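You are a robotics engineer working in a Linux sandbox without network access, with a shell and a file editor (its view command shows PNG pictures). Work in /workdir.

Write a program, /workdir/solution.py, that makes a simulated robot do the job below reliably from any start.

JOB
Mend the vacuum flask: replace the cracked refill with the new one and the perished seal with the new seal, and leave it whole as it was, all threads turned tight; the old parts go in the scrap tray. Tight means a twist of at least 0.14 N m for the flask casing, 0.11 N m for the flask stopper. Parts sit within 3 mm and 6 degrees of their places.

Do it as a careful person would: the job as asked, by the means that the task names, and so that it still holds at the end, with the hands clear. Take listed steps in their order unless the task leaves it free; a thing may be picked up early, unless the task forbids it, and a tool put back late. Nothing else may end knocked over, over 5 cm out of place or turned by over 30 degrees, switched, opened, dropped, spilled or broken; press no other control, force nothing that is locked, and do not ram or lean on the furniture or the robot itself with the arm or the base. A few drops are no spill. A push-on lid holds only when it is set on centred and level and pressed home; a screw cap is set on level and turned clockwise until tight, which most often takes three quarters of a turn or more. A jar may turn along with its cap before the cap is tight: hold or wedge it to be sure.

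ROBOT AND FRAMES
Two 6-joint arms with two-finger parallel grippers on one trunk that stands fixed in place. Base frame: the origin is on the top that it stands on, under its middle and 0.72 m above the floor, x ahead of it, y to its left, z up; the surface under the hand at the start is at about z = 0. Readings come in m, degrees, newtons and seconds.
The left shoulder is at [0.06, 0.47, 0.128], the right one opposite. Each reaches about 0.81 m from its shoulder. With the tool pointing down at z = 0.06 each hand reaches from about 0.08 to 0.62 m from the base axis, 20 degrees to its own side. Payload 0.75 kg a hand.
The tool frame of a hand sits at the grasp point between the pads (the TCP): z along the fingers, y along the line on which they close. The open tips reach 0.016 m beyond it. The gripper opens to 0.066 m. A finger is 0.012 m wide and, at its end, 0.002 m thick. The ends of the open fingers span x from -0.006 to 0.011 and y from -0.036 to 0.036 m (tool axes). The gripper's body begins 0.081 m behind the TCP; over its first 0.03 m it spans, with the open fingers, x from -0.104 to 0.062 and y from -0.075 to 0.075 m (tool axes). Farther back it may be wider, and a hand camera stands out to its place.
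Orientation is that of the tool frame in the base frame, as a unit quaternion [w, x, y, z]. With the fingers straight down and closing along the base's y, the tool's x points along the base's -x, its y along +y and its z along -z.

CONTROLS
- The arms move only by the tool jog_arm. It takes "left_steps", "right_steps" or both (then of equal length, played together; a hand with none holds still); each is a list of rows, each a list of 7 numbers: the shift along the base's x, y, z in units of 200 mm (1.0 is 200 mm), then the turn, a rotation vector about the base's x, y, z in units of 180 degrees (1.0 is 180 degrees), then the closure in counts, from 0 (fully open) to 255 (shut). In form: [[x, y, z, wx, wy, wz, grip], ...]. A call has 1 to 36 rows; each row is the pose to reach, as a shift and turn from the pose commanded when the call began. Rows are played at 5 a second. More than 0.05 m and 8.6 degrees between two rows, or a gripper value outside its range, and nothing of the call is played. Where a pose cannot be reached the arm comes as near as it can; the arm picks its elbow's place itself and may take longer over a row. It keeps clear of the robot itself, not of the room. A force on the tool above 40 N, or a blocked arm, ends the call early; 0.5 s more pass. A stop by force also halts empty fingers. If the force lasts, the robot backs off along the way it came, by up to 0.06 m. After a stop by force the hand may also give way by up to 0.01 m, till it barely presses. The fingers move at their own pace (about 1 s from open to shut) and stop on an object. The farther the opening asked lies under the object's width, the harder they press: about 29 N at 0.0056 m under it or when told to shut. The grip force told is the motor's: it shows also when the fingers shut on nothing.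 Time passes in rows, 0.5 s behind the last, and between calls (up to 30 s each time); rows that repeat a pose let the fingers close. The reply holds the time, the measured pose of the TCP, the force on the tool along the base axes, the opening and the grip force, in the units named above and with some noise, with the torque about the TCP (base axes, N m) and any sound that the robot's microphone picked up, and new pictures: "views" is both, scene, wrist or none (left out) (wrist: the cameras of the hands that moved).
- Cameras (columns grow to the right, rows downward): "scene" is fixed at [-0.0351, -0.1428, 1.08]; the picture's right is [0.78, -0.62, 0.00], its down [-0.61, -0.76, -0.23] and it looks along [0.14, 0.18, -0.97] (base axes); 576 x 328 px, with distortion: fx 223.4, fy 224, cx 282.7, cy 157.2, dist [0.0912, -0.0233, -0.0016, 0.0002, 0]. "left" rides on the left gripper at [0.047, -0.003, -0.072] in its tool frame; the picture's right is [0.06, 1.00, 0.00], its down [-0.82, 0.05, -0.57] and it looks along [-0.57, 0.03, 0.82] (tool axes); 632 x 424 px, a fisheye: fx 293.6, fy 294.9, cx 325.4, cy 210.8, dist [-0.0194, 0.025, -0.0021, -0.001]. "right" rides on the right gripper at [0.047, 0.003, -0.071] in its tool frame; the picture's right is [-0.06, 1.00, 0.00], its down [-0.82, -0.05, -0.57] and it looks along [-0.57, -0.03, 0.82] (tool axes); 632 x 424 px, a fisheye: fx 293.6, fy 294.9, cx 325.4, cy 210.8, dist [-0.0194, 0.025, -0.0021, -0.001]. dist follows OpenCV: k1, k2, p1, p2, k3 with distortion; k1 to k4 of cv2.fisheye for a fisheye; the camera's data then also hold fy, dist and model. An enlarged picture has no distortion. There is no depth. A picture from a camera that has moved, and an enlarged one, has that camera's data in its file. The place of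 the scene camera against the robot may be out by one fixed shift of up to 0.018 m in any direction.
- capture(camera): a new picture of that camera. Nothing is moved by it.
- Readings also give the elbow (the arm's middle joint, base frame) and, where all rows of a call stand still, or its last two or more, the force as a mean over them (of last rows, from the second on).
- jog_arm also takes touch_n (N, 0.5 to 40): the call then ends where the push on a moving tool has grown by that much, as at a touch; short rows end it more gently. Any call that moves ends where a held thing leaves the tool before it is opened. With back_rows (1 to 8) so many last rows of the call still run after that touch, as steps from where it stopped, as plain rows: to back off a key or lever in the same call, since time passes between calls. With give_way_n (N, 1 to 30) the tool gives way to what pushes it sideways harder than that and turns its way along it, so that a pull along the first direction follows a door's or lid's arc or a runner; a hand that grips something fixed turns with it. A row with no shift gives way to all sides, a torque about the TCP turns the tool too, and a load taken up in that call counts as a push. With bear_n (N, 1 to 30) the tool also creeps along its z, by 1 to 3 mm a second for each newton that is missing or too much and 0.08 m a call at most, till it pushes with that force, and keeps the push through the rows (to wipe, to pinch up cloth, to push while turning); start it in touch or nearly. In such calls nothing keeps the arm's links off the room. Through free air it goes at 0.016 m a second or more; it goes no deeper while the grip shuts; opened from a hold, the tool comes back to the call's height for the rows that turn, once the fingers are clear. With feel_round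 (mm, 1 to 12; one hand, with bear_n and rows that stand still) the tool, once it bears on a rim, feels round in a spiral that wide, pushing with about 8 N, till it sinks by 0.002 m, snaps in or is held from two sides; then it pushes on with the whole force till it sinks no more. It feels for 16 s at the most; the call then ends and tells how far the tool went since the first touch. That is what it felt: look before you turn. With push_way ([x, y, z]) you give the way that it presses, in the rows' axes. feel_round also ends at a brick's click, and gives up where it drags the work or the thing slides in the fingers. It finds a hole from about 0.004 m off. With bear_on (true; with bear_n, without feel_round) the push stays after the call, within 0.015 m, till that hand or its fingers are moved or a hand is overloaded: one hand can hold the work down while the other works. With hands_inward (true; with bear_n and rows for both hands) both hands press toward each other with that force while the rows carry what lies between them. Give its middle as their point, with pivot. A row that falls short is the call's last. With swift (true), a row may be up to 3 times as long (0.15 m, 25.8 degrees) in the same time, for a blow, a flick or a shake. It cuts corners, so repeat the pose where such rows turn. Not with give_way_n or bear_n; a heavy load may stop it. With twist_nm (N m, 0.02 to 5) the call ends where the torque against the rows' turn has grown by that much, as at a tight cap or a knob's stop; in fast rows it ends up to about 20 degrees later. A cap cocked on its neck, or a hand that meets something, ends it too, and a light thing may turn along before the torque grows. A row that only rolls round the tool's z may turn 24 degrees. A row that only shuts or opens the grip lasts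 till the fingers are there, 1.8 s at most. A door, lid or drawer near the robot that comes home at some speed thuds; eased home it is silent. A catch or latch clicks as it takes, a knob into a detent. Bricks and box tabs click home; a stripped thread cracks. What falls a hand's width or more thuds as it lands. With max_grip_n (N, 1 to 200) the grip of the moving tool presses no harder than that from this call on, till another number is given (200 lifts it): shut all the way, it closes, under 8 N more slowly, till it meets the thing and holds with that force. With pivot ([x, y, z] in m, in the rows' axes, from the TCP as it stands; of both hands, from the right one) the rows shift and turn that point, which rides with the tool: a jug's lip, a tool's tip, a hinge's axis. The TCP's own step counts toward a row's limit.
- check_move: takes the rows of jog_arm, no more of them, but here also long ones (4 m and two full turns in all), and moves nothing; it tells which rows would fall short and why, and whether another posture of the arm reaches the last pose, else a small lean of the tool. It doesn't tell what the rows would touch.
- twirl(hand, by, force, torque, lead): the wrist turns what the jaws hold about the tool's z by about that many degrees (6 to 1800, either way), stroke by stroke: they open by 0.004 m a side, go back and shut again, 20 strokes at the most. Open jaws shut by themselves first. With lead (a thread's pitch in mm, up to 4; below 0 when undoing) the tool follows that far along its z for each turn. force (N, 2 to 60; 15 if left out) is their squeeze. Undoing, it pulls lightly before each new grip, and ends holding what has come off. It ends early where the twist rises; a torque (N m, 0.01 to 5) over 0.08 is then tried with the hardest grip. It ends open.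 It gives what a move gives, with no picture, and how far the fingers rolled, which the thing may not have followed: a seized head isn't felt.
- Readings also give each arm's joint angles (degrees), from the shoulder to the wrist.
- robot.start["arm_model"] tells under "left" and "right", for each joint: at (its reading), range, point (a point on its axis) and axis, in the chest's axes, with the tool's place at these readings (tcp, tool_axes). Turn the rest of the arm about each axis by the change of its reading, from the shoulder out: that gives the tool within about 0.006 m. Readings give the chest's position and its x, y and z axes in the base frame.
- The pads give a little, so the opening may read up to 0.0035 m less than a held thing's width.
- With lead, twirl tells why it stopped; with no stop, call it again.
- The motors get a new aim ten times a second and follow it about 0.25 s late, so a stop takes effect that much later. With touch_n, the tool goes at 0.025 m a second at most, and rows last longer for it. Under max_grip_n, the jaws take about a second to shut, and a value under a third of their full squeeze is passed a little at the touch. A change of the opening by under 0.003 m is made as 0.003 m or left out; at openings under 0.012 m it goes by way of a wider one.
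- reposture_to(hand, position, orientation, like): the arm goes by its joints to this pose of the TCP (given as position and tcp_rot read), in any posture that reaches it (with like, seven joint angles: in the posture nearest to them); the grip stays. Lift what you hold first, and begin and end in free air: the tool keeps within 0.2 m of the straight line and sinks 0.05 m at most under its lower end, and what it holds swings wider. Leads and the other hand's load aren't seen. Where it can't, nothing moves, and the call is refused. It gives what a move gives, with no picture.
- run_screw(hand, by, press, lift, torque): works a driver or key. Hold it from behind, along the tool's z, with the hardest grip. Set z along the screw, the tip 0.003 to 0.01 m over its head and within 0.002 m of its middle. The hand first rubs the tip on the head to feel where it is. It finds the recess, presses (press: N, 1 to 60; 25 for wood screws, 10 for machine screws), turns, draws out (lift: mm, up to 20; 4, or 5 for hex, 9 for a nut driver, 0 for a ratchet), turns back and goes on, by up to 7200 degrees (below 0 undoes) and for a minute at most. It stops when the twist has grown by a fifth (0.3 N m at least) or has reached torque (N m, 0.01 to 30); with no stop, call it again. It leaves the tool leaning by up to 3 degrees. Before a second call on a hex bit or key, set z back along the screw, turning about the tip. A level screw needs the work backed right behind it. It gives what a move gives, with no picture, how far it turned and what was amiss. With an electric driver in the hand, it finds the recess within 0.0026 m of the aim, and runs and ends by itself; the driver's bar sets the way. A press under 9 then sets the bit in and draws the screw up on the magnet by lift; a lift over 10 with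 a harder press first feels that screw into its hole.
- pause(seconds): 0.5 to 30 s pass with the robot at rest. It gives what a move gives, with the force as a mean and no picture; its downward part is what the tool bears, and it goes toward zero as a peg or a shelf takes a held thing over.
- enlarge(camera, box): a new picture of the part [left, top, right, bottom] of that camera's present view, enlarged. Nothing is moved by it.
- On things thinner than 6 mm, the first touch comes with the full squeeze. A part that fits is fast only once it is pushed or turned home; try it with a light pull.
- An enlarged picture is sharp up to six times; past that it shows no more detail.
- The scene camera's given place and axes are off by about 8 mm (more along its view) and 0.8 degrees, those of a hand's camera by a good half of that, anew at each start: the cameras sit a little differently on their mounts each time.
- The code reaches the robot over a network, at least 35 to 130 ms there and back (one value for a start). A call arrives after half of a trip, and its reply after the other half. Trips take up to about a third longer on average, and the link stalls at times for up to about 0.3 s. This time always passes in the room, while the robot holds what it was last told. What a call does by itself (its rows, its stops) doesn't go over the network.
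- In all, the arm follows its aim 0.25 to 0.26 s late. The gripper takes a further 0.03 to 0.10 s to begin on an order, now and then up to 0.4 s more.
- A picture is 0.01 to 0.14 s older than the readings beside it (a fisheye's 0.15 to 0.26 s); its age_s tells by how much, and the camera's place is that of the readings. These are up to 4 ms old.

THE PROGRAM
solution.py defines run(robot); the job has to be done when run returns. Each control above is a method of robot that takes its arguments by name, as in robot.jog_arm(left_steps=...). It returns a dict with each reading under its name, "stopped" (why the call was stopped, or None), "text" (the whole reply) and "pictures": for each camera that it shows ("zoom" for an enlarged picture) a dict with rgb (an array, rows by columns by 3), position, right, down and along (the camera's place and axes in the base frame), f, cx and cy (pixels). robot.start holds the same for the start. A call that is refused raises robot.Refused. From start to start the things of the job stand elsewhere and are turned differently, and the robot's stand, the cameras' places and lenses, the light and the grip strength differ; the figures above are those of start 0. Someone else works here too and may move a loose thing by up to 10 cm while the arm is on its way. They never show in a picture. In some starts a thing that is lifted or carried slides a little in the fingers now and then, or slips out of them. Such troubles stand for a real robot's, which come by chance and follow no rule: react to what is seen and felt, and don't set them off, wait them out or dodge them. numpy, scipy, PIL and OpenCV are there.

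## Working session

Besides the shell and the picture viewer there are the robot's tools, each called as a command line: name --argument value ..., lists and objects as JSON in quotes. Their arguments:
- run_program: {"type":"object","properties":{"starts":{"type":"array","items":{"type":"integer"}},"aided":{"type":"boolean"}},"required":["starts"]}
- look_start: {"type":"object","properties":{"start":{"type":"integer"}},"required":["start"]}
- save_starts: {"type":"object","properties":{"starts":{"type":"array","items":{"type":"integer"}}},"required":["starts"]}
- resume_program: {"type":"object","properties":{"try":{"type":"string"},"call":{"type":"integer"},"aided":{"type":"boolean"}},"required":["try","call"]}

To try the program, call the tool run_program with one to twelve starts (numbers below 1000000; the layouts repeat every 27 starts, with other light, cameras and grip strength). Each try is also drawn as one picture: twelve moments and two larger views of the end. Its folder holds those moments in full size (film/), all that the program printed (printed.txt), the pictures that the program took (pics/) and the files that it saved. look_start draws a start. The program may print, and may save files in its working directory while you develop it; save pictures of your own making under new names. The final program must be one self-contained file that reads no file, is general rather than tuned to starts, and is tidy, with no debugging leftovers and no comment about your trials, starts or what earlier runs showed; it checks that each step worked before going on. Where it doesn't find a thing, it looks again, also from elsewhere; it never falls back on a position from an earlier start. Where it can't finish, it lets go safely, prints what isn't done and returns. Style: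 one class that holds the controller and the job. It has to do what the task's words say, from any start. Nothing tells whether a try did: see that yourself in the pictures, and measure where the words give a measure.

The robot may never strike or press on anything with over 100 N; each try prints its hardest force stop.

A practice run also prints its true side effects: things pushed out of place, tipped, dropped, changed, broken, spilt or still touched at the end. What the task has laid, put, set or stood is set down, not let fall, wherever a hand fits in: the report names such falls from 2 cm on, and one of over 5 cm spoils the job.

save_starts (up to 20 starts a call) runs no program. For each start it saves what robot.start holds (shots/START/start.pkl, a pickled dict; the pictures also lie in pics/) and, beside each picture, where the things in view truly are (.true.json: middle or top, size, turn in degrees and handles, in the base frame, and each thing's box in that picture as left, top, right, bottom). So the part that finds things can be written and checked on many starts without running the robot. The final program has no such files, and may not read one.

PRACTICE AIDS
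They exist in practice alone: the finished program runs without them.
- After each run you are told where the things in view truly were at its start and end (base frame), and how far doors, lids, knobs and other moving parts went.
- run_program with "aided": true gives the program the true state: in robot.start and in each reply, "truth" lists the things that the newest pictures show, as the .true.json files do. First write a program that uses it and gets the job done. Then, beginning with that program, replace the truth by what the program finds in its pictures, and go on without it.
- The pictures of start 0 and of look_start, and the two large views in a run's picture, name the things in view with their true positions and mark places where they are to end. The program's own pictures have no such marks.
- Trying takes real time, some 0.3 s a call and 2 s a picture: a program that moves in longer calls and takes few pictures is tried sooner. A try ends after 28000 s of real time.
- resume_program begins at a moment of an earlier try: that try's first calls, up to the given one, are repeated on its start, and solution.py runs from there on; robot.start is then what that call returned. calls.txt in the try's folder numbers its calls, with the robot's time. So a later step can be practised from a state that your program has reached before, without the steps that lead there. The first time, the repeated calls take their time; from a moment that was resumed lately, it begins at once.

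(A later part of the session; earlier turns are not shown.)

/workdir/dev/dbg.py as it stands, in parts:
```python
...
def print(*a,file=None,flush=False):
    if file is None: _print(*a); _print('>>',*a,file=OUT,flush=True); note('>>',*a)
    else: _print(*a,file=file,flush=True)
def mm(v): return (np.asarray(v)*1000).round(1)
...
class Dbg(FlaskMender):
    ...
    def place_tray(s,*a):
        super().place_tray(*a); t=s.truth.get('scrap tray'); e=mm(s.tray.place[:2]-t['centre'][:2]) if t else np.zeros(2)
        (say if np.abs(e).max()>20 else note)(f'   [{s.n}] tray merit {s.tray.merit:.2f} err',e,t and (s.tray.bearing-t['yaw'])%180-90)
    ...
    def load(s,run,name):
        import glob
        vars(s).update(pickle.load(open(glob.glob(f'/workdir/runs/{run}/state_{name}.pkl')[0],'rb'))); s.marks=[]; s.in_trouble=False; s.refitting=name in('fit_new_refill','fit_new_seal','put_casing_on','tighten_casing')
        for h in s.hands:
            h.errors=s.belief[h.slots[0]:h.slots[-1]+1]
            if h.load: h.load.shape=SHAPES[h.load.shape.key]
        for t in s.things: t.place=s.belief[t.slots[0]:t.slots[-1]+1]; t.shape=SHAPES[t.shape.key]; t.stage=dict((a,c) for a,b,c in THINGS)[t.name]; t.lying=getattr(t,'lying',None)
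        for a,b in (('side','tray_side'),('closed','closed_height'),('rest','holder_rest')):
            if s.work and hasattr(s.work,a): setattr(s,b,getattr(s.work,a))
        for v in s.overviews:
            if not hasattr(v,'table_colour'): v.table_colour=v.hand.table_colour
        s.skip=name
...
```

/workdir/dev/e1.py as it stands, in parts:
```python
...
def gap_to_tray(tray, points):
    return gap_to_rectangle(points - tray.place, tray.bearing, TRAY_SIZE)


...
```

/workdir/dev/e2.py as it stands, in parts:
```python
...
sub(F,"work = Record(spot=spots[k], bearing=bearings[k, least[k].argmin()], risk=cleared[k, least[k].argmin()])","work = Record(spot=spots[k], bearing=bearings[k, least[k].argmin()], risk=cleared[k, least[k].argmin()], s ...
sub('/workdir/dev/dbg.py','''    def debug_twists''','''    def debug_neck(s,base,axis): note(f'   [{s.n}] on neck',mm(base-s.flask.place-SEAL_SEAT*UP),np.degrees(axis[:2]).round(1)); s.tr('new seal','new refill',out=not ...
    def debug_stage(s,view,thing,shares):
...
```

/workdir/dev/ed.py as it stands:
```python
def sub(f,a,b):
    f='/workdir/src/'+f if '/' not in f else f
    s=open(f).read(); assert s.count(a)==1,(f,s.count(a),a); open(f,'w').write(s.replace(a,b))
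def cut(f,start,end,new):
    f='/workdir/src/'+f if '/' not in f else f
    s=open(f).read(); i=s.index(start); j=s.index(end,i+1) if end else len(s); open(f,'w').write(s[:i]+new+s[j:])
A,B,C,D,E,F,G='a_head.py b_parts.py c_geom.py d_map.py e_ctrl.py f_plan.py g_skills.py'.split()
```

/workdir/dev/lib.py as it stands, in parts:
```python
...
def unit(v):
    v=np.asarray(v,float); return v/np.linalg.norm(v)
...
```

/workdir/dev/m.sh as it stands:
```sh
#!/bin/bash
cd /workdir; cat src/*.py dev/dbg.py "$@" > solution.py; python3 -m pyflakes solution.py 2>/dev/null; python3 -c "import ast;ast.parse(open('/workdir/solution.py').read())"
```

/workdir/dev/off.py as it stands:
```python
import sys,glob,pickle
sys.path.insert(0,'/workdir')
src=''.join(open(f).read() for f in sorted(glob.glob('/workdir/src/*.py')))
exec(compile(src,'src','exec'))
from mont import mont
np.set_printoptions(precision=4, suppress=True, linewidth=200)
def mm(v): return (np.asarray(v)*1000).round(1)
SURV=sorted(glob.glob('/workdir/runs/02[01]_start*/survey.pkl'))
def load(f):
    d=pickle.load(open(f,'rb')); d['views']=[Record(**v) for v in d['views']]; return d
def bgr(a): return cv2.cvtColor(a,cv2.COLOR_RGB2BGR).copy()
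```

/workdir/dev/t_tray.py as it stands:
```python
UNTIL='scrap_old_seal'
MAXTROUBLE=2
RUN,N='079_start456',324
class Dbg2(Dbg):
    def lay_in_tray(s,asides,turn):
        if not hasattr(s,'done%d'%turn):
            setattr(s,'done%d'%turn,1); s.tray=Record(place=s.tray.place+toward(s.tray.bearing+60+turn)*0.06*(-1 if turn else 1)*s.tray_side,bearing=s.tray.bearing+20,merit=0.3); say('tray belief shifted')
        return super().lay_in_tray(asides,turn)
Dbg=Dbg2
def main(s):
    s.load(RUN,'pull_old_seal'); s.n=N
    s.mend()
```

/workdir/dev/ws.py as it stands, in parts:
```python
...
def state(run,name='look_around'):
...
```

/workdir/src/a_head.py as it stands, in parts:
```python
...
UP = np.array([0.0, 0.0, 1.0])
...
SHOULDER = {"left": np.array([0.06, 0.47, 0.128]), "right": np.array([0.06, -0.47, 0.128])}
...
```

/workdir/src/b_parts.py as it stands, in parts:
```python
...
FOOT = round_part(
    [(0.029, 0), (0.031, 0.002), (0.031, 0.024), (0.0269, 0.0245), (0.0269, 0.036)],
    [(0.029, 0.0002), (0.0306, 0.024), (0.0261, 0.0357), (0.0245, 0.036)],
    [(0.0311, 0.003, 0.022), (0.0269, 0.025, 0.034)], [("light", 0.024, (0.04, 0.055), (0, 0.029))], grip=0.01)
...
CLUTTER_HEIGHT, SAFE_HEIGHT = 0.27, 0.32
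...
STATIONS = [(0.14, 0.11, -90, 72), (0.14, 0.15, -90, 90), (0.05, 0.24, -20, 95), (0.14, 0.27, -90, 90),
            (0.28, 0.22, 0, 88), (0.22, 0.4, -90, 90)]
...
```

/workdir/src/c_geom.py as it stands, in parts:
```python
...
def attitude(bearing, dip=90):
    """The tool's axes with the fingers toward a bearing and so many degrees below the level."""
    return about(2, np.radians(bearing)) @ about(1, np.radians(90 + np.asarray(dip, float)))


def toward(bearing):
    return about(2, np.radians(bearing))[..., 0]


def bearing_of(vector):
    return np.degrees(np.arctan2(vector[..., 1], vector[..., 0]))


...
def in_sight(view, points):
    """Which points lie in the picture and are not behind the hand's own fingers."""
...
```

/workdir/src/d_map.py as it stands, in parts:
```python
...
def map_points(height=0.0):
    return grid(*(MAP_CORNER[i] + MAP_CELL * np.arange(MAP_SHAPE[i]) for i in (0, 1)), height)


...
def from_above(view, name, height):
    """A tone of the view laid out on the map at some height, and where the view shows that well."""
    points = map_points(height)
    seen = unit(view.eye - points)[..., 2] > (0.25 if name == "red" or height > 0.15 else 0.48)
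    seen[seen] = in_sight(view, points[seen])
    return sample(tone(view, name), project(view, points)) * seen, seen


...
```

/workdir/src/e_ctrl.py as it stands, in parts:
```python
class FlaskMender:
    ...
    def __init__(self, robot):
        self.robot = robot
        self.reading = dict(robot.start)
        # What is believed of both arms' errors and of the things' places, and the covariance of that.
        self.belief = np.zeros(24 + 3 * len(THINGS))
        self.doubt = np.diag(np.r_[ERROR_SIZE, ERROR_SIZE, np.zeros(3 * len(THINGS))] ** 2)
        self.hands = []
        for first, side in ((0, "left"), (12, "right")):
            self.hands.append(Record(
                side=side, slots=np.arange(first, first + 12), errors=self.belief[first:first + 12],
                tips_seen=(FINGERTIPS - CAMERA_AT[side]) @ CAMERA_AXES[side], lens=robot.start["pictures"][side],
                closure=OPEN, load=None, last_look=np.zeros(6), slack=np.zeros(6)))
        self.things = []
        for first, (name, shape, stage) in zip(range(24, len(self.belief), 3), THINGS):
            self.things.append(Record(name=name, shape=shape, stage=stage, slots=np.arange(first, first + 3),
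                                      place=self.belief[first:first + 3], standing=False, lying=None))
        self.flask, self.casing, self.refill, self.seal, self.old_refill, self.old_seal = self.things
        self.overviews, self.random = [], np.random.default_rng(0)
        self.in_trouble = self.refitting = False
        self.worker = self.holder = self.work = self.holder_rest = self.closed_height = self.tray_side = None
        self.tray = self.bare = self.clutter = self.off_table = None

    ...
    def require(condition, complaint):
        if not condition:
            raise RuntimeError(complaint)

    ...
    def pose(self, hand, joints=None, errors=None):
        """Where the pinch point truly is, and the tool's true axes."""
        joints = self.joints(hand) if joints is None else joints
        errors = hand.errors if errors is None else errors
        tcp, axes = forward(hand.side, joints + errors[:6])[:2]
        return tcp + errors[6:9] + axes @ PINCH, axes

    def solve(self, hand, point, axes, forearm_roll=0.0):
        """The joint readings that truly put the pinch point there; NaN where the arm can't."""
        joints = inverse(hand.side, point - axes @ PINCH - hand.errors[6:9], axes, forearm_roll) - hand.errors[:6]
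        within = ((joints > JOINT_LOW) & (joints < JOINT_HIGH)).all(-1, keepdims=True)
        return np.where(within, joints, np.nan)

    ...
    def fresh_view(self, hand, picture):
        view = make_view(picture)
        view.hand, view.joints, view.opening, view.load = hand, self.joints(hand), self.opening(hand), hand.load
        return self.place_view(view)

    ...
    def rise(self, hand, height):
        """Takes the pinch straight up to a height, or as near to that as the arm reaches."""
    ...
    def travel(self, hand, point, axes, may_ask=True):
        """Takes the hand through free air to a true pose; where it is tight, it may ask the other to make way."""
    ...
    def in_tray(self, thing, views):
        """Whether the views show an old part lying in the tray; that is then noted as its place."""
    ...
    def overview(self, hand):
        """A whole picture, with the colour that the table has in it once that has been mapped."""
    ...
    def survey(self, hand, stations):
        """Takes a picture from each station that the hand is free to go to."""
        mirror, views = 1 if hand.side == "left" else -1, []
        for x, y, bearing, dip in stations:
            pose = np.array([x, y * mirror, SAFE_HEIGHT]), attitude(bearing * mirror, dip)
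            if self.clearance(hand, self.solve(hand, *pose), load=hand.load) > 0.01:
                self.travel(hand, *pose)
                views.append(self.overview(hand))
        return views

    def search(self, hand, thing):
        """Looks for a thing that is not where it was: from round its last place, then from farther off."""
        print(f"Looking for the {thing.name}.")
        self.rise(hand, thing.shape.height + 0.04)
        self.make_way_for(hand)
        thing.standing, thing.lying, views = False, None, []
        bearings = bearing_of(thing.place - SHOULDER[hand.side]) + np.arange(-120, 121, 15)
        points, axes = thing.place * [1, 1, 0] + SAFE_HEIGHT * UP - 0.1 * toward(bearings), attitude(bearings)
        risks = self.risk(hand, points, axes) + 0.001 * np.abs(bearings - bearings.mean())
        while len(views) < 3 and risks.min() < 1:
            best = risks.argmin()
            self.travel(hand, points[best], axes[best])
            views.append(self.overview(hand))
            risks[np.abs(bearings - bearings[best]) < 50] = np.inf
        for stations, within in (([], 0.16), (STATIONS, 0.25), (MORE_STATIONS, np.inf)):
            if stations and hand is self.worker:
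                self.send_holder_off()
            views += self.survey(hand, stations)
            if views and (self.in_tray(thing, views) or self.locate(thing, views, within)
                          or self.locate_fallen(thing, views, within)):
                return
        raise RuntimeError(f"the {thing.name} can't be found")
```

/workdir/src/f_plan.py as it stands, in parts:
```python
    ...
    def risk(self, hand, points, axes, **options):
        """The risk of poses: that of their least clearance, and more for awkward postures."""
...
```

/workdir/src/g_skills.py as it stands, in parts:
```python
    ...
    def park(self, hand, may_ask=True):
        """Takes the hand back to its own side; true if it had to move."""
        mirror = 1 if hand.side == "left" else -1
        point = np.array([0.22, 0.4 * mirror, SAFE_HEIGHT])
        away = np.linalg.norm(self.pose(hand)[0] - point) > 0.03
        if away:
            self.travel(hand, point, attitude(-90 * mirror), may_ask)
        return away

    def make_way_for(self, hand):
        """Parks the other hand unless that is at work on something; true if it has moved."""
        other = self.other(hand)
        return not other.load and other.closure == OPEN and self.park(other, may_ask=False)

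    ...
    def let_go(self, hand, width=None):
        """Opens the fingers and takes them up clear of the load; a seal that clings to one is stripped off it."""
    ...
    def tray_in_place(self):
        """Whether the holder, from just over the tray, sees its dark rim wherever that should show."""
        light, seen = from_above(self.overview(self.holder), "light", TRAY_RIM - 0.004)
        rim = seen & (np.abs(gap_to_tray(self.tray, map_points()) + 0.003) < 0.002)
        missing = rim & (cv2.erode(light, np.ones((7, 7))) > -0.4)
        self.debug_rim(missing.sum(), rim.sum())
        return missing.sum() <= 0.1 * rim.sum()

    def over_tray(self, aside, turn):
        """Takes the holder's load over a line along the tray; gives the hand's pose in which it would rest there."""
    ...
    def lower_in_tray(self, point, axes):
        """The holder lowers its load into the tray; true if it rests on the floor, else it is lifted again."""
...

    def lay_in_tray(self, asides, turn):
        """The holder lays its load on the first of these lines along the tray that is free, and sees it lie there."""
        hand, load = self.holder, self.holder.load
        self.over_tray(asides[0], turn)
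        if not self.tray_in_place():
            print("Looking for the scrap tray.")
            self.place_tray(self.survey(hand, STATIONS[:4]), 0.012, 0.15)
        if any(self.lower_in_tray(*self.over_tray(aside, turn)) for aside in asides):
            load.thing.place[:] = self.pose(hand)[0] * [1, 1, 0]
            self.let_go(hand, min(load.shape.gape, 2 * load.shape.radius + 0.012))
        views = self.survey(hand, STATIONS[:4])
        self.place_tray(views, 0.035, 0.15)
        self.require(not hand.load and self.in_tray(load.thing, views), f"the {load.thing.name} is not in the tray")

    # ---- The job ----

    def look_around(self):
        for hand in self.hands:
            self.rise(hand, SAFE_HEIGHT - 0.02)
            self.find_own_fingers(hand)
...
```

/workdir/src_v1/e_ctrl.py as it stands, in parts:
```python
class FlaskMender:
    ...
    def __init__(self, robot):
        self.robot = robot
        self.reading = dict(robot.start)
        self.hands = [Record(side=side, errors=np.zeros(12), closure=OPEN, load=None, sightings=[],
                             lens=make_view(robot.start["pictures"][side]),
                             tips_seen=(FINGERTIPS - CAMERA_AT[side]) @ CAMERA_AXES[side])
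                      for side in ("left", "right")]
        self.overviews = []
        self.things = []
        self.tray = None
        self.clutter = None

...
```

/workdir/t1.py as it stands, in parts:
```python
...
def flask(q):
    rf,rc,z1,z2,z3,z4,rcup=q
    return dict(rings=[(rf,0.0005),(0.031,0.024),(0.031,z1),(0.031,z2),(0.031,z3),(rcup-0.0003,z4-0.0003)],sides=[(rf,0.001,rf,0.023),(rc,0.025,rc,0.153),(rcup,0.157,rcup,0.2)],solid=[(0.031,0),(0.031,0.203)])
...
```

View /workdir/v/m.png

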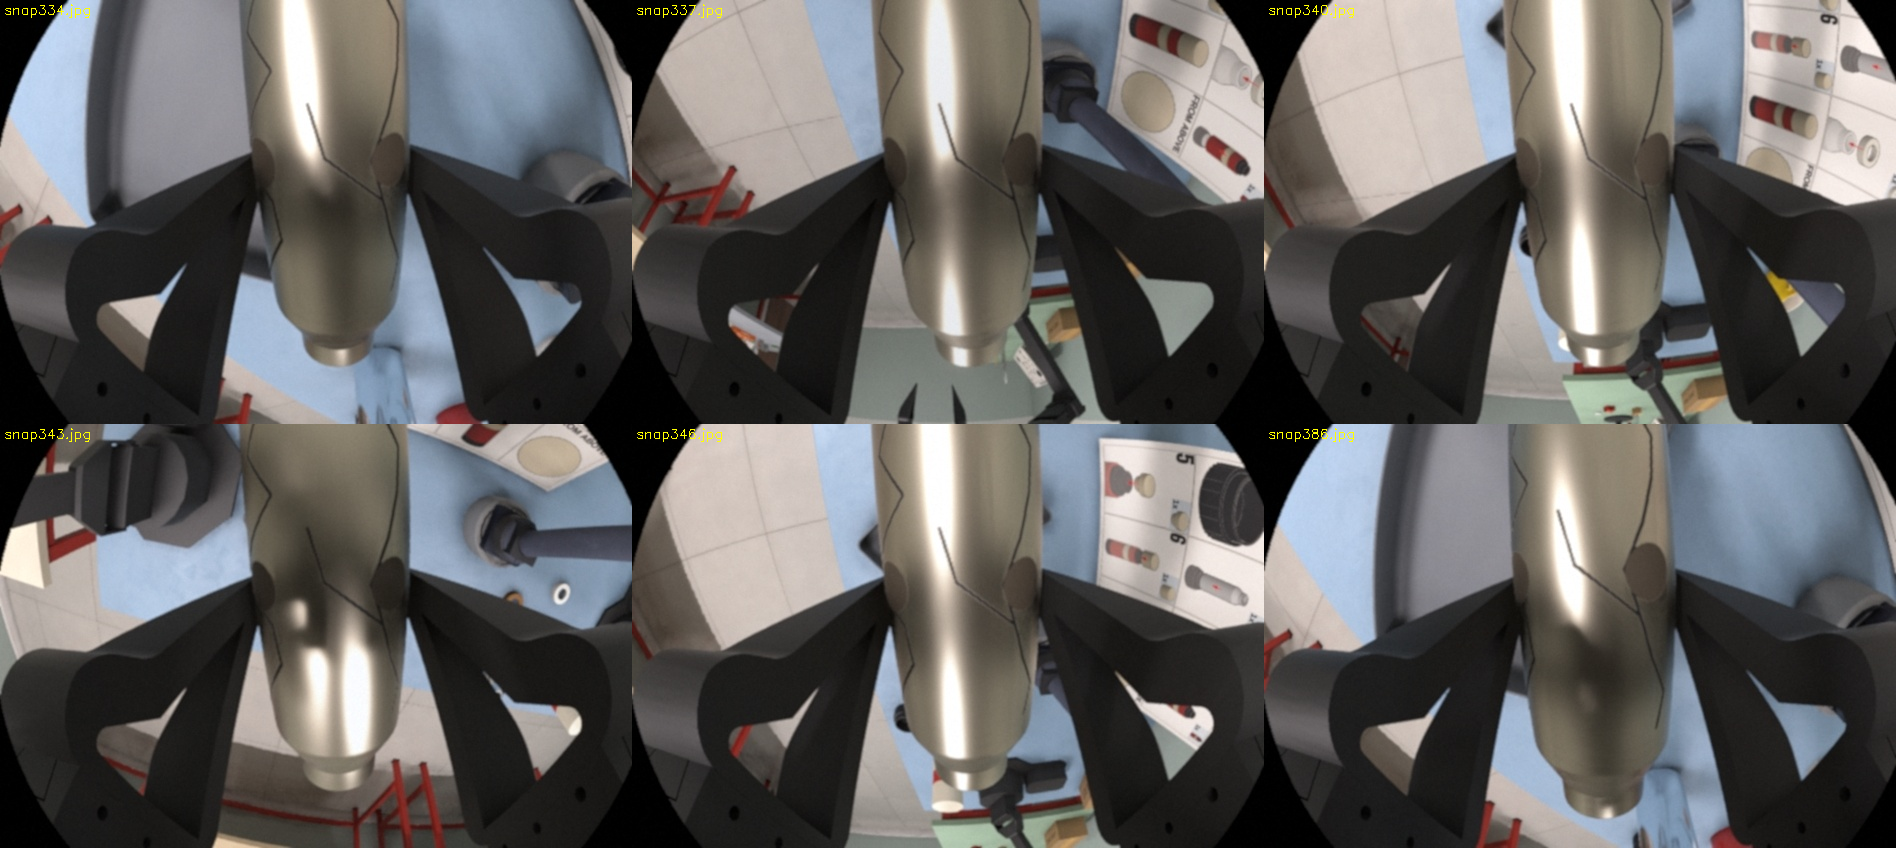

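```bash
cd /workdir/dev; cat > /tmp/e.py <<'E'
from ed import *
cut(G,'    def lay_in_tray(self, asides, turn):','    # ---- The job ----','''    def lay_in_tray(self, asides, turn):
        """The holder lays its load on the first of these lines along the tray that is free, and sees it lie there."""
        hand, thing, shape = self.holder, self.holder.load.thing, self.holder.load.shape
        for doubted in (False, True):
            self.over_tray(asides[0], turn)
            if doubted or not self.tray_in_place():
                print("Looking for the scrap tray.")
                self.place_tray(self.look_round(hand, self.tray.place), 0.012, 0.15)
            if any(self.lower_in_tray(*self.over_tray(aside, turn)) for aside in asides):
                break
        else:
            raise RuntimeError(f"the {thing.name} doesn't get down to the floor of the tray")
        thing.place[:] = self.pose(hand)[0] * [1, 1, 0]
        self.let_go(hand, min(shape.gape, 2 * shape.radius + 0.012))
        views = self.survey(hand, STATIONS[:4])
        self.place_tray(views, 0.035, 0.15)
        self.require(self.in_tray(thing, views), f"the {thing.name} is not in the tray")

''')
cut(E,'    def search(self, hand, thing):','        for stations, within in (([], 0.16)','''    def look_round(self, hand, place):
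        """Takes pictures of a place from three sides. A hand with a load stands off and looks past that."""
        distance, turn = (0.2, 70) if hand.load else (0.1, 0)
        offsets, views = np.arange(-165, 166, 15) if hand.load else np.arange(-120, 121, 15), []
        bearings = bearing_of(place - SHOULDER[hand.side]) + offsets
        points, axes = place * [1, 1, 0] + SAFE_HEIGHT * UP - distance * toward(bearings), attitude(bearings + turn)
        risks = self.risk(hand, points, axes, load=hand.load) + 0.001 * np.abs(offsets)
        while len(views) < 3 and risks.min() < 1:
            best = risks.argmin()
            self.travel(hand, points[best], axes[best])
            views.append(self.overview(hand))
            risks[np.abs(offsets - offsets[best]) < 50] = np.inf
        return views

    def search(self, hand, thing):
        """Looks for a thing that is not where it was: from round its last place, then from farther off."""
        print(f"Looking for the {thing.name}.")
        self.rise(hand, thing.shape.height + 0.04)
        self.make_way_for(hand)
        thing.standing, thing.lying = False, None
        views = self.look_round(hand, thing.place)
''')
E
python3 -c "exec(open('/tmp/e.py').read())"; cat > x43.py <<'E'
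from ws import *
import os
for r in sorted(glob.glob('/workdir/runs/07[69]_start*')):
    run=os.path.basename(r)
    if not os.path.exists(r+'/state_pull_old_seal.pkl'): continue
    s=state(run,'pull_old_seal'); h=s.holder
    if not h.load: continue
    s.flask.shape=FOOT; got=[]
    def tr(hand,p,a): s.q[hand.side]=s.solve(hand,p,a); got.append(mm(p)[:2].round().tolist())
    s.travel=tr; s.opening=lambda h:0.046
    s.overview=lambda hand: s.fresh_view(hand,hand.lens)
    vs=s.look_round(h,s.tray.place); pts=map_points(0.026); gap=gap_to_tray(s.tray,pts)
    for v in vs: v.table_colour=np.ones(3)*100
    cnt=sum(from_above(v,'light',0.026)[1].astype(int) for v in vs)
    print(run,mm(s.tray.place)[:2],got,'cover near %.2f far %.2f'%((cnt[gap<0.02]>0).mean(),(cnt[gap<0.1]>0).mean()))
E
python3 x43.py
```

```text
076_start444 [102.5 200. ] [[220.0, 362.0], [-59.0, 318.0], [301.0, 179.0]] cover near 0.87 far 0.75
076_start445 [ 25. 175.] [[145.0, 335.0], [-54.0, 359.0], [-173.0, 146.0]] cover near 0.93 far 0.79
076_start446 [   5.  -242.5] [[-99.0, -413.0], [199.0, -196.0], [-195.0, -238.0]] cover near 0.94 far 0.80
076_start448 [147.5 182.5] [[193.0, 377.0], [-29.0, 277.0], [339.0, 241.0]] cover near 0.84 far 0.75
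076_start450 [ 107.5 -227.5] [[-58.0, -339.0], [304.0, -266.0], [172.0, -417.0]] cover near 0.68 far 0.66
076_start451 [ 95.  217.5] [[216.0, 377.0], [-103.0, 190.0], [294.0, 193.0]] cover near 0.89 far 0.70
076_start452 [  10.  -237.5] [[-51.0, -428.0], [144.0, -386.0], [-186.0, -280.0]] cover near 0.84 far 0.74
076_start453 [  80.  -237.5] [[-73.0, -366.0], [279.0, -255.0], [-108.0, -169.0]] cover near 0.92 far 0.81
076_start454 [ 127.5 -202.5] [[182.0, -395.0], [-12.0, -346.0], [-66.0, -154.0]] cover near 0.78 far 0.71
076_start455 [ 120.  -172.5] [[31.0, -352.0], [231.0, -339.0], [-80.0, -185.0]] cover near 0.73 far 0.68
079_start456 [ 140. -220.] [[-38.0, -312.0], [232.0, -398.0], [340.0, -230.0]] cover near 0.87 far 0.74
079_start457 [ 85. 265.] [[208.0, 422.0], [-114.0, 241.0], [283.0, 237.0]] cover near 1.00 far 0.89
079_start458 [147.5 192.5] [[139.0, 392.0], [-30.0, 285.0], [316.0, 300.0]] cover near 0.87 far 0.75
079_start459 [127.5 222.5] [[178.0, 416.0], [-14.0, 363.0], [320.0, 275.0]] cover near 0.86 far 0.72
079_start460 [110. 205.] [[176.0, 394.0], [-20.0, 357.0], [306.0, 242.0]] cover near 0.88 far 0.74
079_start461 [  55. -250.] [[-83.0, -395.0], [255.0, -246.0], [-139.0, -203.0]] cover near 0.96 far 0.90
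079_start463 [ 90.  192.5] [[171.0, 375.0], [-28.0, 354.0], [289.0, 214.0]] cover near 0.85 far 0.72
079_start464 [ 82.5 260. ] [[208.0, 416.0], [-116.0, 239.0], [280.0, 229.0]] cover near 1.00 far 0.84
079_start465 [ 57.5 250. ] [[200.0, 390.0], [-142.0, 252.0], [250.0, 196.0]] cover near 0.99 far 0.87
079_start466 [  95.  -177.5] [[-25.0, -338.0], [174.0, -361.0], [-104.0, -154.0]] cover near 0.90 far 0.77
079_start467 [ 115.  -167.5] [[-14.0, -320.0], [182.0, -356.0], [-82.0, -132.0]] cover near 0.89 far 0.76
```

```bash
cd /workdir/dev; cat > x43.py <<'E'
from ws import *
import os
S=[]
for r in sorted(glob.glob('/workdir/runs/07[69]_start*')):
    run=os.path.basename(r)
    if not os.path.exists(r+'/state_pull_old_seal.pkl'): continue
    s=state(run,'pull_old_seal'); s.overviews=[]
    if s.holder.load: S.append(s)
for distance,turn in [(0.2,70),(0.2,-70),(0.2,85),(0.2,-85),(0.15,80),(0.15,-80),(0.15,100),(0.12,90),(0.2,55),(0.2,100)]:
  res=[]
  for s in S:
    hand=s.holder; s.flask.shape=FOOT; place=s.tray.place; s.opening=lambda h:0.046; mirror=1 if hand.side=='left' else -1
    offsets=np.arange(-180,180,15); bearings = bearing_of(place - SHOULDER[hand.side]) + offsets
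    points, axes = place * [1, 1, 0] + SAFE_HEIGHT * UP - distance * toward(bearings), attitude(bearings + turn*mirror)
    risks = s.risk(hand, points, axes, load=hand.load) + 0.001 * np.abs(offsets)+(points[:,0]<-0.06); vs=[]
    while len(vs) < 3 and risks.min() < 1:
        best = risks.argmin(); s.q[hand.side]=s.solve(hand,points[best],axes[best]); vs.append(s.fresh_view(hand,hand.lens))
        risks[np.abs(offsets - offsets[best]) < 50] = np.inf
    pts=map_points(0.026)[::3,::3]; gap=gap_to_tray(s.tray,pts); pts=pts[gap<0.1]; gap=gap[gap<0.1]
    cnt=sum((in_sight(v,pts)&(unit(v.eye-pts)[:,2]>0.48)).astype(int) for v in vs)
    res.append([(cnt[gap<0.02]>0).mean(),(cnt>0).mean(),len(vs)])
  res=np.array(res); print(distance,turn,res.mean(0).round(2),res.min(0).round(2))
E
python3 x43.py
```

```text
0.2 70 [0.89 0.73 3.  ] [0.8  0.62 3.  ]
0.2 -70 [0.86 0.76 3.  ] [0.69 0.66 3.  ]
0.2 85 [0.94 0.71 2.86] [0.84 0.53 2.  ]
0.2 -85 [0.96 0.77 2.9 ] [0.86 0.61 2.  ]
0.15 80 [0.9 0.7 3. ] [0.78 0.55 3.  ]
0.15 -80 [0.9  0.76 2.95] [0.6 0.6 2. ]
0.15 100 [0.89 0.71 3.  ] [0.76 0.56 3.  ]
0.12 90 [0.89 0.7  3.  ] [0.75 0.5  3.  ]
0.2 55 [0.74 0.7  3.  ] [0.6 0.6 3. ]
0.2 100 [0.93 0.68 2.62] [0.82 0.48 2.  ]
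```

```bash
cd /workdir/dev; grep -n "mirror" ../src/*.py; cat > /tmp/e.py <<'E'
from ed import *
sub(E,'''        distance, turn = (0.2, 70) if hand.load else (0.1, 0)
        offsets, views = np.arange(-165, 166, 15) if hand.load else np.arange(-120, 121, 15), []
''','''        distance, turn, widest = (0.2, -85 * hand.mirror, 165) if hand.load else (0.1, 0, 120)
        offsets, views = np.arange(-widest, widest + 1, 15), []
''')
sub(E,"load=hand.load) + 0.001 * np.abs(offsets)\n","load=hand.load) + 0.001 * np.abs(offsets) + 0.7 * (points[:, 0] < -0.06)\n")
sub(E,'''        for first, side in ((0, "left"), (12, "right")):
            self.hands.append(Record(
                side=side, slots''','''        for first, side, mirror in ((0, "left", 1), (12, "right", -1)):
            self.hands.append(Record(
                side=side, mirror=mirror, slots''')
sub(E,'''        mirror, views = 1 if hand.side == "left" else -1, []
''','''        views = []
''')
sub(E,"np.array([x, y * mirror, SAFE_HEIGHT]), attitude(bearing * mirror, dip)","np.array([x, y * hand.mirror, SAFE_HEIGHT]), attitude(bearing * hand.mirror, dip)")
sub(G,'''        mirror = 1 if hand.side == "left" else -1
        point = np.array([0.22, 0.4 * mirror, SAFE_HEIGHT])''','''        point = np.array([0.22, 0.4 * hand.mirror, SAFE_HEIGHT])''')
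sub(G,"attitude(-90 * mirror)","attitude(-90 * hand.mirror)")
sub('/workdir/dev/dbg.py',"            h.errors=s.belief[h.slots[0]:h.slots[-1]+1]\n","            h.errors=s.belief[h.slots[0]:h.slots[-1]+1]; h.mirror=1 if h.side=='left' else -1\n")
sub('/workdir/dev/ws.py',"        h.errors=s.belief[h.slots[0]:h.slots[-1]+1]\n","        h.errors=s.belief[h.slots[0]:h.slots[-1]+1]; h.mirror=1 if h.side=='left' else -1\n")
E
python3 -c "exec(open('/tmp/e.py').read())"; cd ..; dev/m.sh dev/t_tray.py; awk 'length>120{print FILENAME": "FNR}' src/*.py
```

```text
../src/b_parts.py:71:# Where the left hand looks from (x, y, bearing, dip); the right hand's stations mirror these.
../src/e_ctrl.py:608:        mirror, views = 1 if hand.side == "left" else -1, []
../src/e_ctrl.py:610:            pose = np.array([x, y * mirror, SAFE_HEIGHT]), attitude(bearing * mirror, dip)
../src/g_skills.py:49:        mirror = 1 if hand.side == "left" else -1
../src/g_skills.py:50:        point = np.array([0.22, 0.4 * mirror, SAFE_HEIGHT])
../src/g_skills.py:53:            self.travel(hand, point, attitude(-90 * mirror), may_ask)
```

resume_program --try "079_start456" --call 324 --aided true

```text
start 456: the program ran to its end; ended at 714 s after 166 calls; force stops 0; side effects: vac refill old on the floor; vac refill old was dropped, not set down; picture: runs/088_start456/film.png
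truly, at the start (base frame, m): flask foot middle [0.119, 0.019, 0.018], turned 73.0 degrees; new refill middle [0.2, 0.045, 0.073], turned 100.0 degrees; new seal middle [0.039, 0.2, 0.006], turned 68.0 degrees; flask casing middle [0.119, 0.019, 0.103], turned 73.0 degrees; flask cup middle [0.119, 0.019, 0.179], turned 73.0 degrees; scrap tray top [0.139, -0.221, 0.004], turned 127.0 degrees; scrap tray middle [0.139, -0.221, 0.015], turned 127.0 degrees
truly, at the end (base frame, m): flask foot middle [0.262, 0.157, 0.018], turned 133.0 degrees; new refill middle [0.2, 0.045, 0.073], turned 100.0 degrees; new seal middle [0.039, 0.2, 0.006], turned 68.0 degrees; flask casing middle [0.189, 0.252, 0.079], turned 134.0 degrees; flask cup middle [0.189, 0.252, 0.155], turned 134.0 degrees; cracked refill middle [0.481, -0.988, -0.696], turned 75.0 degrees; perished seal middle [0.096, 0.101, 0.006], turned -159.0 degrees; scrap tray top [0.138, -0.22, 0.004], turned 128.0 degrees; scrap tray middle [0.138, -0.22, 0.015], turned 128.0 degrees; leaflet middle [-0.182, -0.144, 0.133], turned 94.0 degrees
Looking for the scrap tray.
Looking for the scrap tray.
scrap_old_refill: stopped in row 16 (right hand): the held thing left the tool; the commanded pose is now the measured one
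The cracked refill has left the right hand.
Looking for the cracked refill.
scrap_old_refill: the cracked refill can't be found
Looking for the cracked refill.
scrap_old_refill: the cracked refill can't be found
```

```bash
cd /workdir; sed -i "s/^RUN,N=.*/RUN,N='079_start463',321/; s/s.tray.bearing+60+turn)\*0.06/s.tray.bearing+200+turn)*0.09/" dev/t_tray.py; dev/m.sh dev/t_tray.py
```

```text
(no output)
```

resume_program --try "079_start463" --call 321 --aided true

```text
start 463: the program ran to its end; ended at 878 s after 294 calls; force stops 0; side effects: none; picture: runs/089_start463/film.png
truly, at the start (base frame, m): flask foot middle [0.182, -0.051, 0.018], turned -148.0 degrees; new refill middle [0.051, -0.205, 0.073], turned 9.0 degrees; new seal middle [0.023, -0.279, 0.006], turned -79.0 degrees; flask casing middle [0.182, -0.051, 0.103], turned -148.0 degrees; flask cup middle [0.182, -0.051, 0.179], turned -148.0 degrees; scrap tray top [0.089, 0.186, 0.004], turned -82.0 degrees; leaflet middle [0.339, 0.221, 0.133], turned -92.0 degrees; mug middle [0.55, -0.27, 0.048], turned 110.0 degrees
truly, at the end (base frame, m): flask foot middle [0.226, -0.177, 0.018], turned 176.0 degrees; new refill middle [0.051, -0.205, 0.073], turned 9.0 degrees; new seal middle [0.023, -0.279, 0.006], turned -79.0 degrees; flask casing middle [0.271, -0.278, 0.079], turned 101.0 degrees; flask cup middle [0.271, -0.278, 0.155], turned 101.0 degrees; cracked refill middle [0.159, 0.206, 0.038], turned 113.0 degrees; perished seal middle [0.123, 0.148, 0.01], turned 26.0 degrees; scrap tray top [0.111, 0.182, 0.004], turned -82.0 degrees; leaflet middle [0.339, 0.221, 0.133], turned -92.0 degrees; scrap tray middle [0.111, 0.182, 0.015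], turned -82.0 degrees; carton of flask cups middle [0.54, -0.5, 0.045], turned -85.0 degrees
Looking for the scrap tray.
Looking for the scrap tray.
scrap_old_refill: the cracked refill doesn't get down to the floor of the tray
Looking for the scrap tray.
Looking for the scrap tray.
```

```bash
cd /workdir; for r in runs/088* runs/089*; do cut -c1-150 $r/more.txt | grep -v "File\|^ *[~^]\|^    [a-z]\|^   T "; done
```

```text
   [330] load r sees REFILL 0.82 0.69 off [ 1.3 -0.  -1.3] tilt [ 0.8 -0.8] was [ 0.1 -0.4]
tray belief shifted
   [331] travel ended off [-1. -2. -6.  2.  9. -5.] at [  83.   -7.  118.   -7.   62. -153.]
   [334] rim missing 123 of 144
>> Looking for the scrap tray.
   [344] tray merit 0.30 err [-5.3 60.7] 19.0
[354] pushed True off [ 0.2  1.6 10.1] r p=[ 119.5 -144.3   52.2] z=[6.1 9. ] F=[0.5, 1.7, 4.9] T=[0.33, -0.08, 0.01] o=0.0456 gf=18.7
[357] pushed True off [ 0.2  1.4 42. ] r p=[ 119.5 -144.5   52.2] z=[6. 9.] F=[-0.3, 1.0, 5.2] T=[0.27, -0.11, 0.04] o=0.0456 gf=18.5
[360] pushed True off [-0.   1.8 41.4] r p=[ 119.3 -144.1   51.6] z=[5.8 9.1] F=[-1.3, 0.7, 9.2] T=[0.03, -0.13, -0.05] o=0.0456 gf=18.8
   [364] load r sees REFILL 0.82 0.78 off [ 2.5  2.4 -8.5] tilt [-32.5 -47. ] was [-32.2 -47.4]
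[374] pushed True off [0.3 2.7 6.3] r p=[ 127.7 -152.7   51.4] z=[ 8.1 12.8] F=[1.5, -0.1, 4.7] T=[0.31, -0.06, 0.05] o=0.0456 gf=18.9
[377] pushed True off [ 0.4  2.5 38. ] r p=[ 127.7 -152.9   51.1] z=[ 8.7 12.7] F=[0.0, 1.2, 5.8] T=[0.22, -0.01, 0.02] o=0.0456 gf=18.7
[380] pushed True off [ 0.2  2.  37.7] r p=[ 127.6 -153.5   50.8] z=[ 8.5 12.5] F=[0.2, -1.8, 10.6] T=[0.35, 0.01, -0.01] o=0.0456 gf=18.6
   [384] load r sees REFILL 0.81 0.77 off [ 0.5 -0.2  2.4] tilt [-32.2 -47.4] was [-31.8 -47.7]
>> Looking for the scrap tray.
   [397] tray merit 0.30 err [-5.3 60.7] 19.0
   !! [398] jog_arm ['heard: thud, thud', 'stopped in row 16 (right hand): the held thing left the tool; the commanded pose is now the measured one']
>> scrap_old_refill: stopped in row 16 (right hand): the held thing left the tool; the commanded pose is now the measured one
Traceback (most recent call last):
RuntimeError: stopped in row 16 (right hand): the held thing left the tool; the commanded pose is now the measured one

   [398] at play < follow < travel < travel < over_tray < <genexpr> < lay_in_tray < lay_in_tray < scrap_old_refill
[398]  l p=[219.6 394.6 329.3] z=[-2.4  0.2] F=[0.4, -0.2, -0.3] T=[0.0, -0.02, 0.0] o=0.0659 gf=0.1
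[398]  r p=[ 198.4 -132.6  160.8] z=[-8.  -6.2] F=[0.4, -0.9, 1.4] T=[-0.08, 0.01, 0.02] o=0.0132 gf=0.1
>> The cracked refill has left the right hand.
>> Looking for the cracked refill.
   peak cracked refill [ 200. -170.    0.] 0.01
   peak cracked refill [   2.5 -132.5    0. ] 0.15
   peak cracked refill [212.5  -2.5   0. ] 0.12
   peak cracked refill [ 247.5 -210.     0. ] 0.11
   peak cracked refill [ 232.5 -170.     0. ] 0.12
   peak cracked refill [105.  25.   0.] 0.1
   peak cracked refill [ 207.5 -235.     0. ] 0.1
   peak cracked refill [ 152.5 -290.     0. ] 0.07
   [416] fallen []
   peak cracked refill [ 205.  -167.5    0. ] 0.02
   peak cracked refill [ -25.  -122.5    0. ] 0.15
   peak cracked refill [ 222.5 -237.5    0. ] 0.14
   peak cracked refill [165.   82.5   0. ] 0.13
   peak cracked refill [100.  60.   0.] 0.22
   peak cracked refill [147.5  92.5   0. ] 0.19
   peak cracked refill [ 227.5 -177.5    0. ] 0.18
   peak cracked refill [ 67.5 100.    0. ] 0.18
   [434] fallen []
   peak cracked refill [ 205. -170.    0.] 0.02
   peak cracked refill [197.5 190.    0. ] 0.16
   peak cracked refill [ 147.5 -550.     0. ] 0.15
   peak cracked refill [165.  80.   0.] 0.15
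   peak cracked refill [230. 425.   0.] 0.33
   peak cracked refill [187.5 290.    0. ] 0.33
   peak cracked refill [210. 335.   0.] 0.29
   peak cracked refill [ 72.5 132.5   0. ] 0.29
   [446] fallen []
>> scrap_old_refill: the cracked refill can't be found
Traceback (most recent call last):
RuntimeError: the cracked refill can't be found

   [446] at search < take_for_scrap < scrap_old_refill
[446]  l p=[219.6 394.6 329.3] z=[-2.4  0.2] F=[0.1, -0.3, -0.5] T=[-0.04, -0.01, -0.02] o=0.0659 gf=0.0
[446]  r p=[ 119.4 -199.4  319.5] z=[-2.4  3. ] F=[1.7, 3.0, 2.3] T=[-0.11, -0.01, -0.01] o=0.0659 gf=0.1
>> Looking for the cracked refill.
   peak cracked refill [ 200. -170.    0.] 0.01
   peak cracked refill [   2.5 -132.5    0. ] 0.15
   peak cracked refill [212.5   0.    0. ] 0.12
   peak cracked refill [  70.  -282.5    0. ] 0.11
   peak cracked refill [ 232.5 -170.     0. ] 0.12
   peak cracked refill [ 207.5 -235.     0. ] 0.1
   peak cracked refill [105.  25.   0.] 0.1
   peak cracked refill [ 152.5 -290.     0. ] 0.06
   [460] fallen []
   peak cracked refill [ 205. -170.    0.] 0.02
   peak cracked refill [ -25.  -122.5    0. ] 0.14
   peak cracked refill [165.   82.5   0. ] 0.13
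   peak cracked refill [ 207.5 -222.5    0. ] 0.13
   peak cracked refill [100.   57.5   0. ] 0.22
   peak cracked refill [147.5  92.5   0. ] 0.19
   peak cracked refill [ 227.5 -177.5    0. ] 0.18
   peak cracked refill [ 67.5 100.    0. ] 0.18
   [478] fallen []
   peak cracked refill [ 205. -170.    0.] 0.02
   peak cracked refill [ 145.  -552.5    0. ] 0.16
   peak cracked refill [197.5 190.    0. ] 0.15
   peak cracked refill [ 250.  -492.5    0. ] 0.15
   peak cracked refill [230. 425.   0.] 0.33
   peak cracked refill [187.5 290.    0. ] 0.32
   peak cracked refill [ 72.5 132.5   0. ] 0.29
   peak cracked refill [175.  207.5   0. ] 0.29
   [490] fallen []
>> scrap_old_refill: the cracked refill can't be found
Traceback (most recent call last):
RuntimeError: the cracked refill can't be found

   [490] at search < take_for_scrap < scrap_old_refill
[490]  l p=[219.6 394.6 329.3] z=[-2.4  0.2] F=[0.1, 0.4, -0.1] T=[0.01, -0.01, 0.0] o=0.0659 gf=0.1
[490]  r p=[ 119.  -200.8  319.2] z=[-2.6  3.1] F=[1.3, 2.9, 2.4] T=[-0.14, 0.01, 0.0] o=0.0659 gf=0.0
|  | calls 490 t 714.2
   [327] load l sees REFILL 0.87 0.75 off [ 0.8 -1.6 -1. ] tilt [-0.3  1.1] was [0.1 0.2]
tray belief shifted
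   [327] route left gap -0 to [182.  220.6  77.2]
   [333] rim missing 93 of 158
>> Looking for the scrap tray.
   [333] route left gap 0 to [  5. 351. 320.]
   [342] tray merit 0.12 err [73.5 21.5] -2.0
   [342] route left gap 9 to [168.7 188.   77.2]
[351] pushed True off [-0.4  3.3  2. ] l p=[168.3 191.3  44.2] z=[10.2  2. ] F=[0.8, 0.1, -2.4] T=[-0.08, 0.02, -0.02] o=0.0457 gf=17.6
[357] pushed True off [-0.  -1.8 27.7] l p=[168.7 186.2  38. ] z=[10.3  0.7] F=[-0.3, -0.9, 14.4] T=[0.1, -0.16, 0.05] o=0.0458 gf=17.2
[359] pushed True off [ 0.1 -1.9 27.5] l p=[168.8 186.2  37.8] z=[10.2  0.5] F=[-2.5, 2.0, 14.5] T=[-0.14, 0.01, -0.01] o=0.0458 gf=16.8
   [363] load l sees REFILL 0.19 0.14 off [ 0.5 -4.8  2.6] tilt [-57.2  -3.8] was [-57.   -6.1]
   [365] slid? REFILL best 0.77 0.83 1.53 off [-3.5 -0.2 22.6] swing 18
   [365] route left gap 3 to [165.4 200.4  76.3]
[374] pushed False off [-0.6 -1.1 -2.8] l p=[164.8 199.3  38.5] z=[-7.4 -3.1] F=[-1.4, -1.7, 5.3] T=[0.1, -0.08, -0.01] o=0.0458 gf=17.6
[377] pushed True off [-0.7 -1.2 28. ] l p=[164.7 199.2  37.3] z=[-7.3 -3.3] F=[-1.2, 0.8, 11.9] T=[-0.11, 0.17, 0.01] o=0.0458 gf=17.0
[380] pushed True off [-0.4 -1.  25.5] l p=[165.  199.4  34.8] z=[-7.2 -3.5] F=[0.3, -2.1, 8.5] T=[-0.16, 0.17, 0.01] o=0.0457 gf=17.0
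   [384] load l sees REFILL 0.22 0.16 off [ 1.1 -0.1  3.8] tilt [-53.1 -21.6] was [-53.  -21.8]
   [386] slid? REFILL best 0.70 0.94 1.58 off [-2.9  2.9 17.5] swing 14
   [386] route left gap 3 to [164.4 187.6  76.5]
>> Looking for the scrap tray.
   [388] route left gap 9 to [192.7 405.2 320. ]
   [397] tray merit 0.12 err [66.5 22.5] -2.0
   [397] route left gap 9 to [164.4 187.6  76.5]
[405] pushed False off [-0.2 -0.4  0.3] l p=[164.2 187.1  41.8] z=[21.6  2.2] F=[-0.3, -0.5, 4.7] T=[0.18, -0.17, 0.09] o=0.0458 gf=17.3
[410] pushed True off [ 0.9 -1.4 24.3] l p=[165.3 186.2  33.8] z=[21.9  1.8] F=[-2.0, -2.2, 8.3] T=[-0.11, -0.12, -0.01] o=0.0457 gf=16.7
[413] pushed True off [ 1.  -1.4 24.2] l p=[165.4 186.2  33.7] z=[21.9  1.9] F=[-1.1, 1.1, 10.7] T=[-0.1, -0.01, -0.03] o=0.0457 gf=16.4
   [417] load l sees REFILL 0.36 0.16 off [-0.7 -2.9  0.3] tilt [56.8  7.6] was [57.   5.7]
   [419] slid? REFILL best 0.93 0.94 1.77 off [ -0.3  -0.6 -14.1] swing 14
   [419] route left gap 3 to [163.3 199.5  72.3]
[429] pushed True off [-2.3  3.1 -3.5] l p=[161.  202.7  33.8] z=[-7.9 -2.1] F=[0.7, -1.9, -4.9] T=[-0.12, -0.08, 0.01] o=0.0457 gf=16.8
[432] pushed True off [-2.5  3.7 27. ] l p=[160.8 203.2  32.3] z=[-7.9 -2.3] F=[0.1, 0.1, -3.9] T=[-0.12, 0.0, 0.01] o=0.0457 gf=16.4
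[435] pushed True off [-0.9  0.8 26.8] l p=[162.4 200.3  32.1] z=[-7.3 -2.6] F=[1.1, -3.8, -2.6] T=[-0.09, -0.05, 0.01] o=0.0457 gf=16.6
   [439] load l sees REFILL 0.21 0.13 off [ 1.9 -0.2 -0.3] tilt [-53.2 -21.3] was [-53.  -21.7]
   [441] slid? REFILL best 0.88 1.00 1.78 off [-1.9 -1.2 19.2] swing 16
>> scrap_old_refill: the cracked refill doesn't get down to the floor of the tray
Traceback (most recent call last):
RuntimeError: the cracked refill doesn't get down to the floor of the tray

   [441] at lay_in_tray < lay_in_tray < scrap_old_refill
[441]  l p=[163.3 200.2  77.6] z=[-7.2 -2.6] F=[0.6, -0.7, -3.0] T=[-0.04, -0.08, 0.0] o=0.0457 gf=17.1
[441]  r p=[ 224.2 -395.8  332.1] z=[-2.2  0.8] F=[0.0, 0.4, 0.2] T=[0.0, 0.02, 0.02] o=0.0658 gf=0.1
   [444] route left gap 3 to [167.8 187.9  73. ]
   [448] rim missing 8 of 68
>> Looking for the scrap tray.
   [448] route left gap 9 to [192.7 405.2 320. ]
   [457] tray merit 0.12 err [59.5 24.5] -2.0
   [457] route left gap 9 to [167.8 187.9  73. ]
[465] pushed False off [-0.4 -1.2 -0.5] l p=[167.4 186.7  37.6] z=[22.7  1.9] F=[-1.0, -0.3, 3.9] T=[0.14, -0.2, 0.04] o=0.0458 gf=17.6
[469] pushed True off [ 0.2 -1.1 25.7] l p=[168.  186.8  31.7] z=[22.9  2.3] F=[0.8, -1.2, 3.6] T=[-0.15, 0.1, -0.05] o=0.0457 gf=16.9
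[472] pushed True off [-0.1 -0.8 25.6] l p=[167.7 187.1  31.6] z=[23.   2.3] F=[-0.3, 0.1, 5.6] T=[-0.22, 0.11, -0.04] o=0.0457 gf=16.4
   [476] load l sees REFILL 0.24 0.06 off [ 0.6 -0.9  2.2] tilt [56.8  7.3] was [57.   6.3]
   [478] slid? REFILL best 0.92 0.90 1.71 off [  3.    0.  -14.7] swing 13
   [478] route left gap 1 to [163.7 199.7  71.7]
[487] pushed False off [-0.3  0.4 -2.7] l p=[163.4 200.1  34. ] z=[-9.9 -4. ] F=[-0.3, -1.7, 3.3] T=[0.14, -0.07, -0.03] o=0.0458 gf=17.7
[491] pushed True off [ 0.4 -0.6 25.6] l p=[164.  199.1  30.2] z=[-10.   -4.3] F=[-1.2, -0.5, 10.5] T=[0.09, -0.13, -0.03] o=0.0457 gf=16.4
[495] pushed True off [-0.9  4.2 15.3] l p=[162.8 203.9  20. ] z=[-10.6  -2.9] F=[0.8, -1.6, -3.2] T=[-0.11, -0.03, 0.04] o=0.0433 gf=16.6
   [500] route left gap 1 to [140. 110. 320.]
   [512] tray merit 0.27 err [-1.  6.] -2.0
   peak cracked refill [157.5 202.5   0. ] 0.15
== saved scrap_old_refill at call 512 t=728.2
   [515] fit r OLD_SEAL 0.88 off [-0.6  1.5  0.9] tilt [ 0.5 -0.6]
   [518] fit r OLD_SEAL 0.92 off [ 0.1 -0.   0.4] tilt [ 0.2 -0.4]
[522] grip r p=[ 328.6 -160.4    4. ] z=[-0.2  0.4] F=[-0.1, -0.3, 4.1] T=[0.07, -0.1, 0.0] o=0.0102 gf=14.6
   [526] load r sees OLD_SEAL 0.86 0.86 off [ 0.2 -1.4  0.1] tilt [ 0.3 -2.3] was [ 0.3 -1.9]
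[542] pushed True off [-0.7 -0.2  4.3] r p=[144.1 -95.7   2.3] z=[-0.4 -0.1] F=[-0.3, -1.9, 5.9] T=[0.01, -0.03, -0.01] o=0.0101 gf=13.5
[546] grip r p=[143.5 -94.5  37.5] z=[-0.4  0.2] F=[1.2, 3.1, -1.8] T=[-0.1, 0.06, -0.04] o=0.0 gf=22.8
   [551] fit l OLD_SEAL 0.88 off [-0.5  1.1 -0.8] tilt [ 0.1 -0.1]
   [555] fit l OLD_SEAL 0.90 off [ 0.1 -0.  -0.2] tilt [ 0.1 -0.1]
[566] grip l p=[165.1 -81.2   4.7] z=[ 0.2 -0.2] F=[1.0, -6.2, -0.3] T=[0.1, 0.0, 0.03] o=0.0098 gf=15.5
tray belief shifted
   [571] rim missing 76 of 104
>> Looking for the scrap tray.
   [581] tray merit 0.29 err [4.  3.5] -2.0
[589] pushed False off [-1.   0.3 -0.8] l p=[132.2 153.7  28. ] z=[-0.1 -0. ] F=[-0.1, -0.7, 1.0] T=[0.11, 0.03, -0.01] o=0.0097 gf=15.1
[598] pushed True off [ 1.  -1.1 11.9] l p=[134.2 152.3   8.7] z=[ 0.1 -0.3] F=[0.0, 0.8, 7.9] T=[-0.14, -0.03, 0.03] o=0.0097 gf=14.8
[602] grip l p=[133.8 150.7  42.1] z=[ 0.1 -0.1] F=[1.3, -1.0, -2.9] T=[0.04, -0.04, -0.02] o=0.0 gf=23.1
   [615] tray merit 0.29 err [4.  5.5] -2.0
   peak perished seal [117.5 147.5   0. ] 0.36
== saved scrap_old_seal at call 615 t=878.2
| scrap_old_refi 512, scrap_old_seal 615 | calls 615 t 878.2
```

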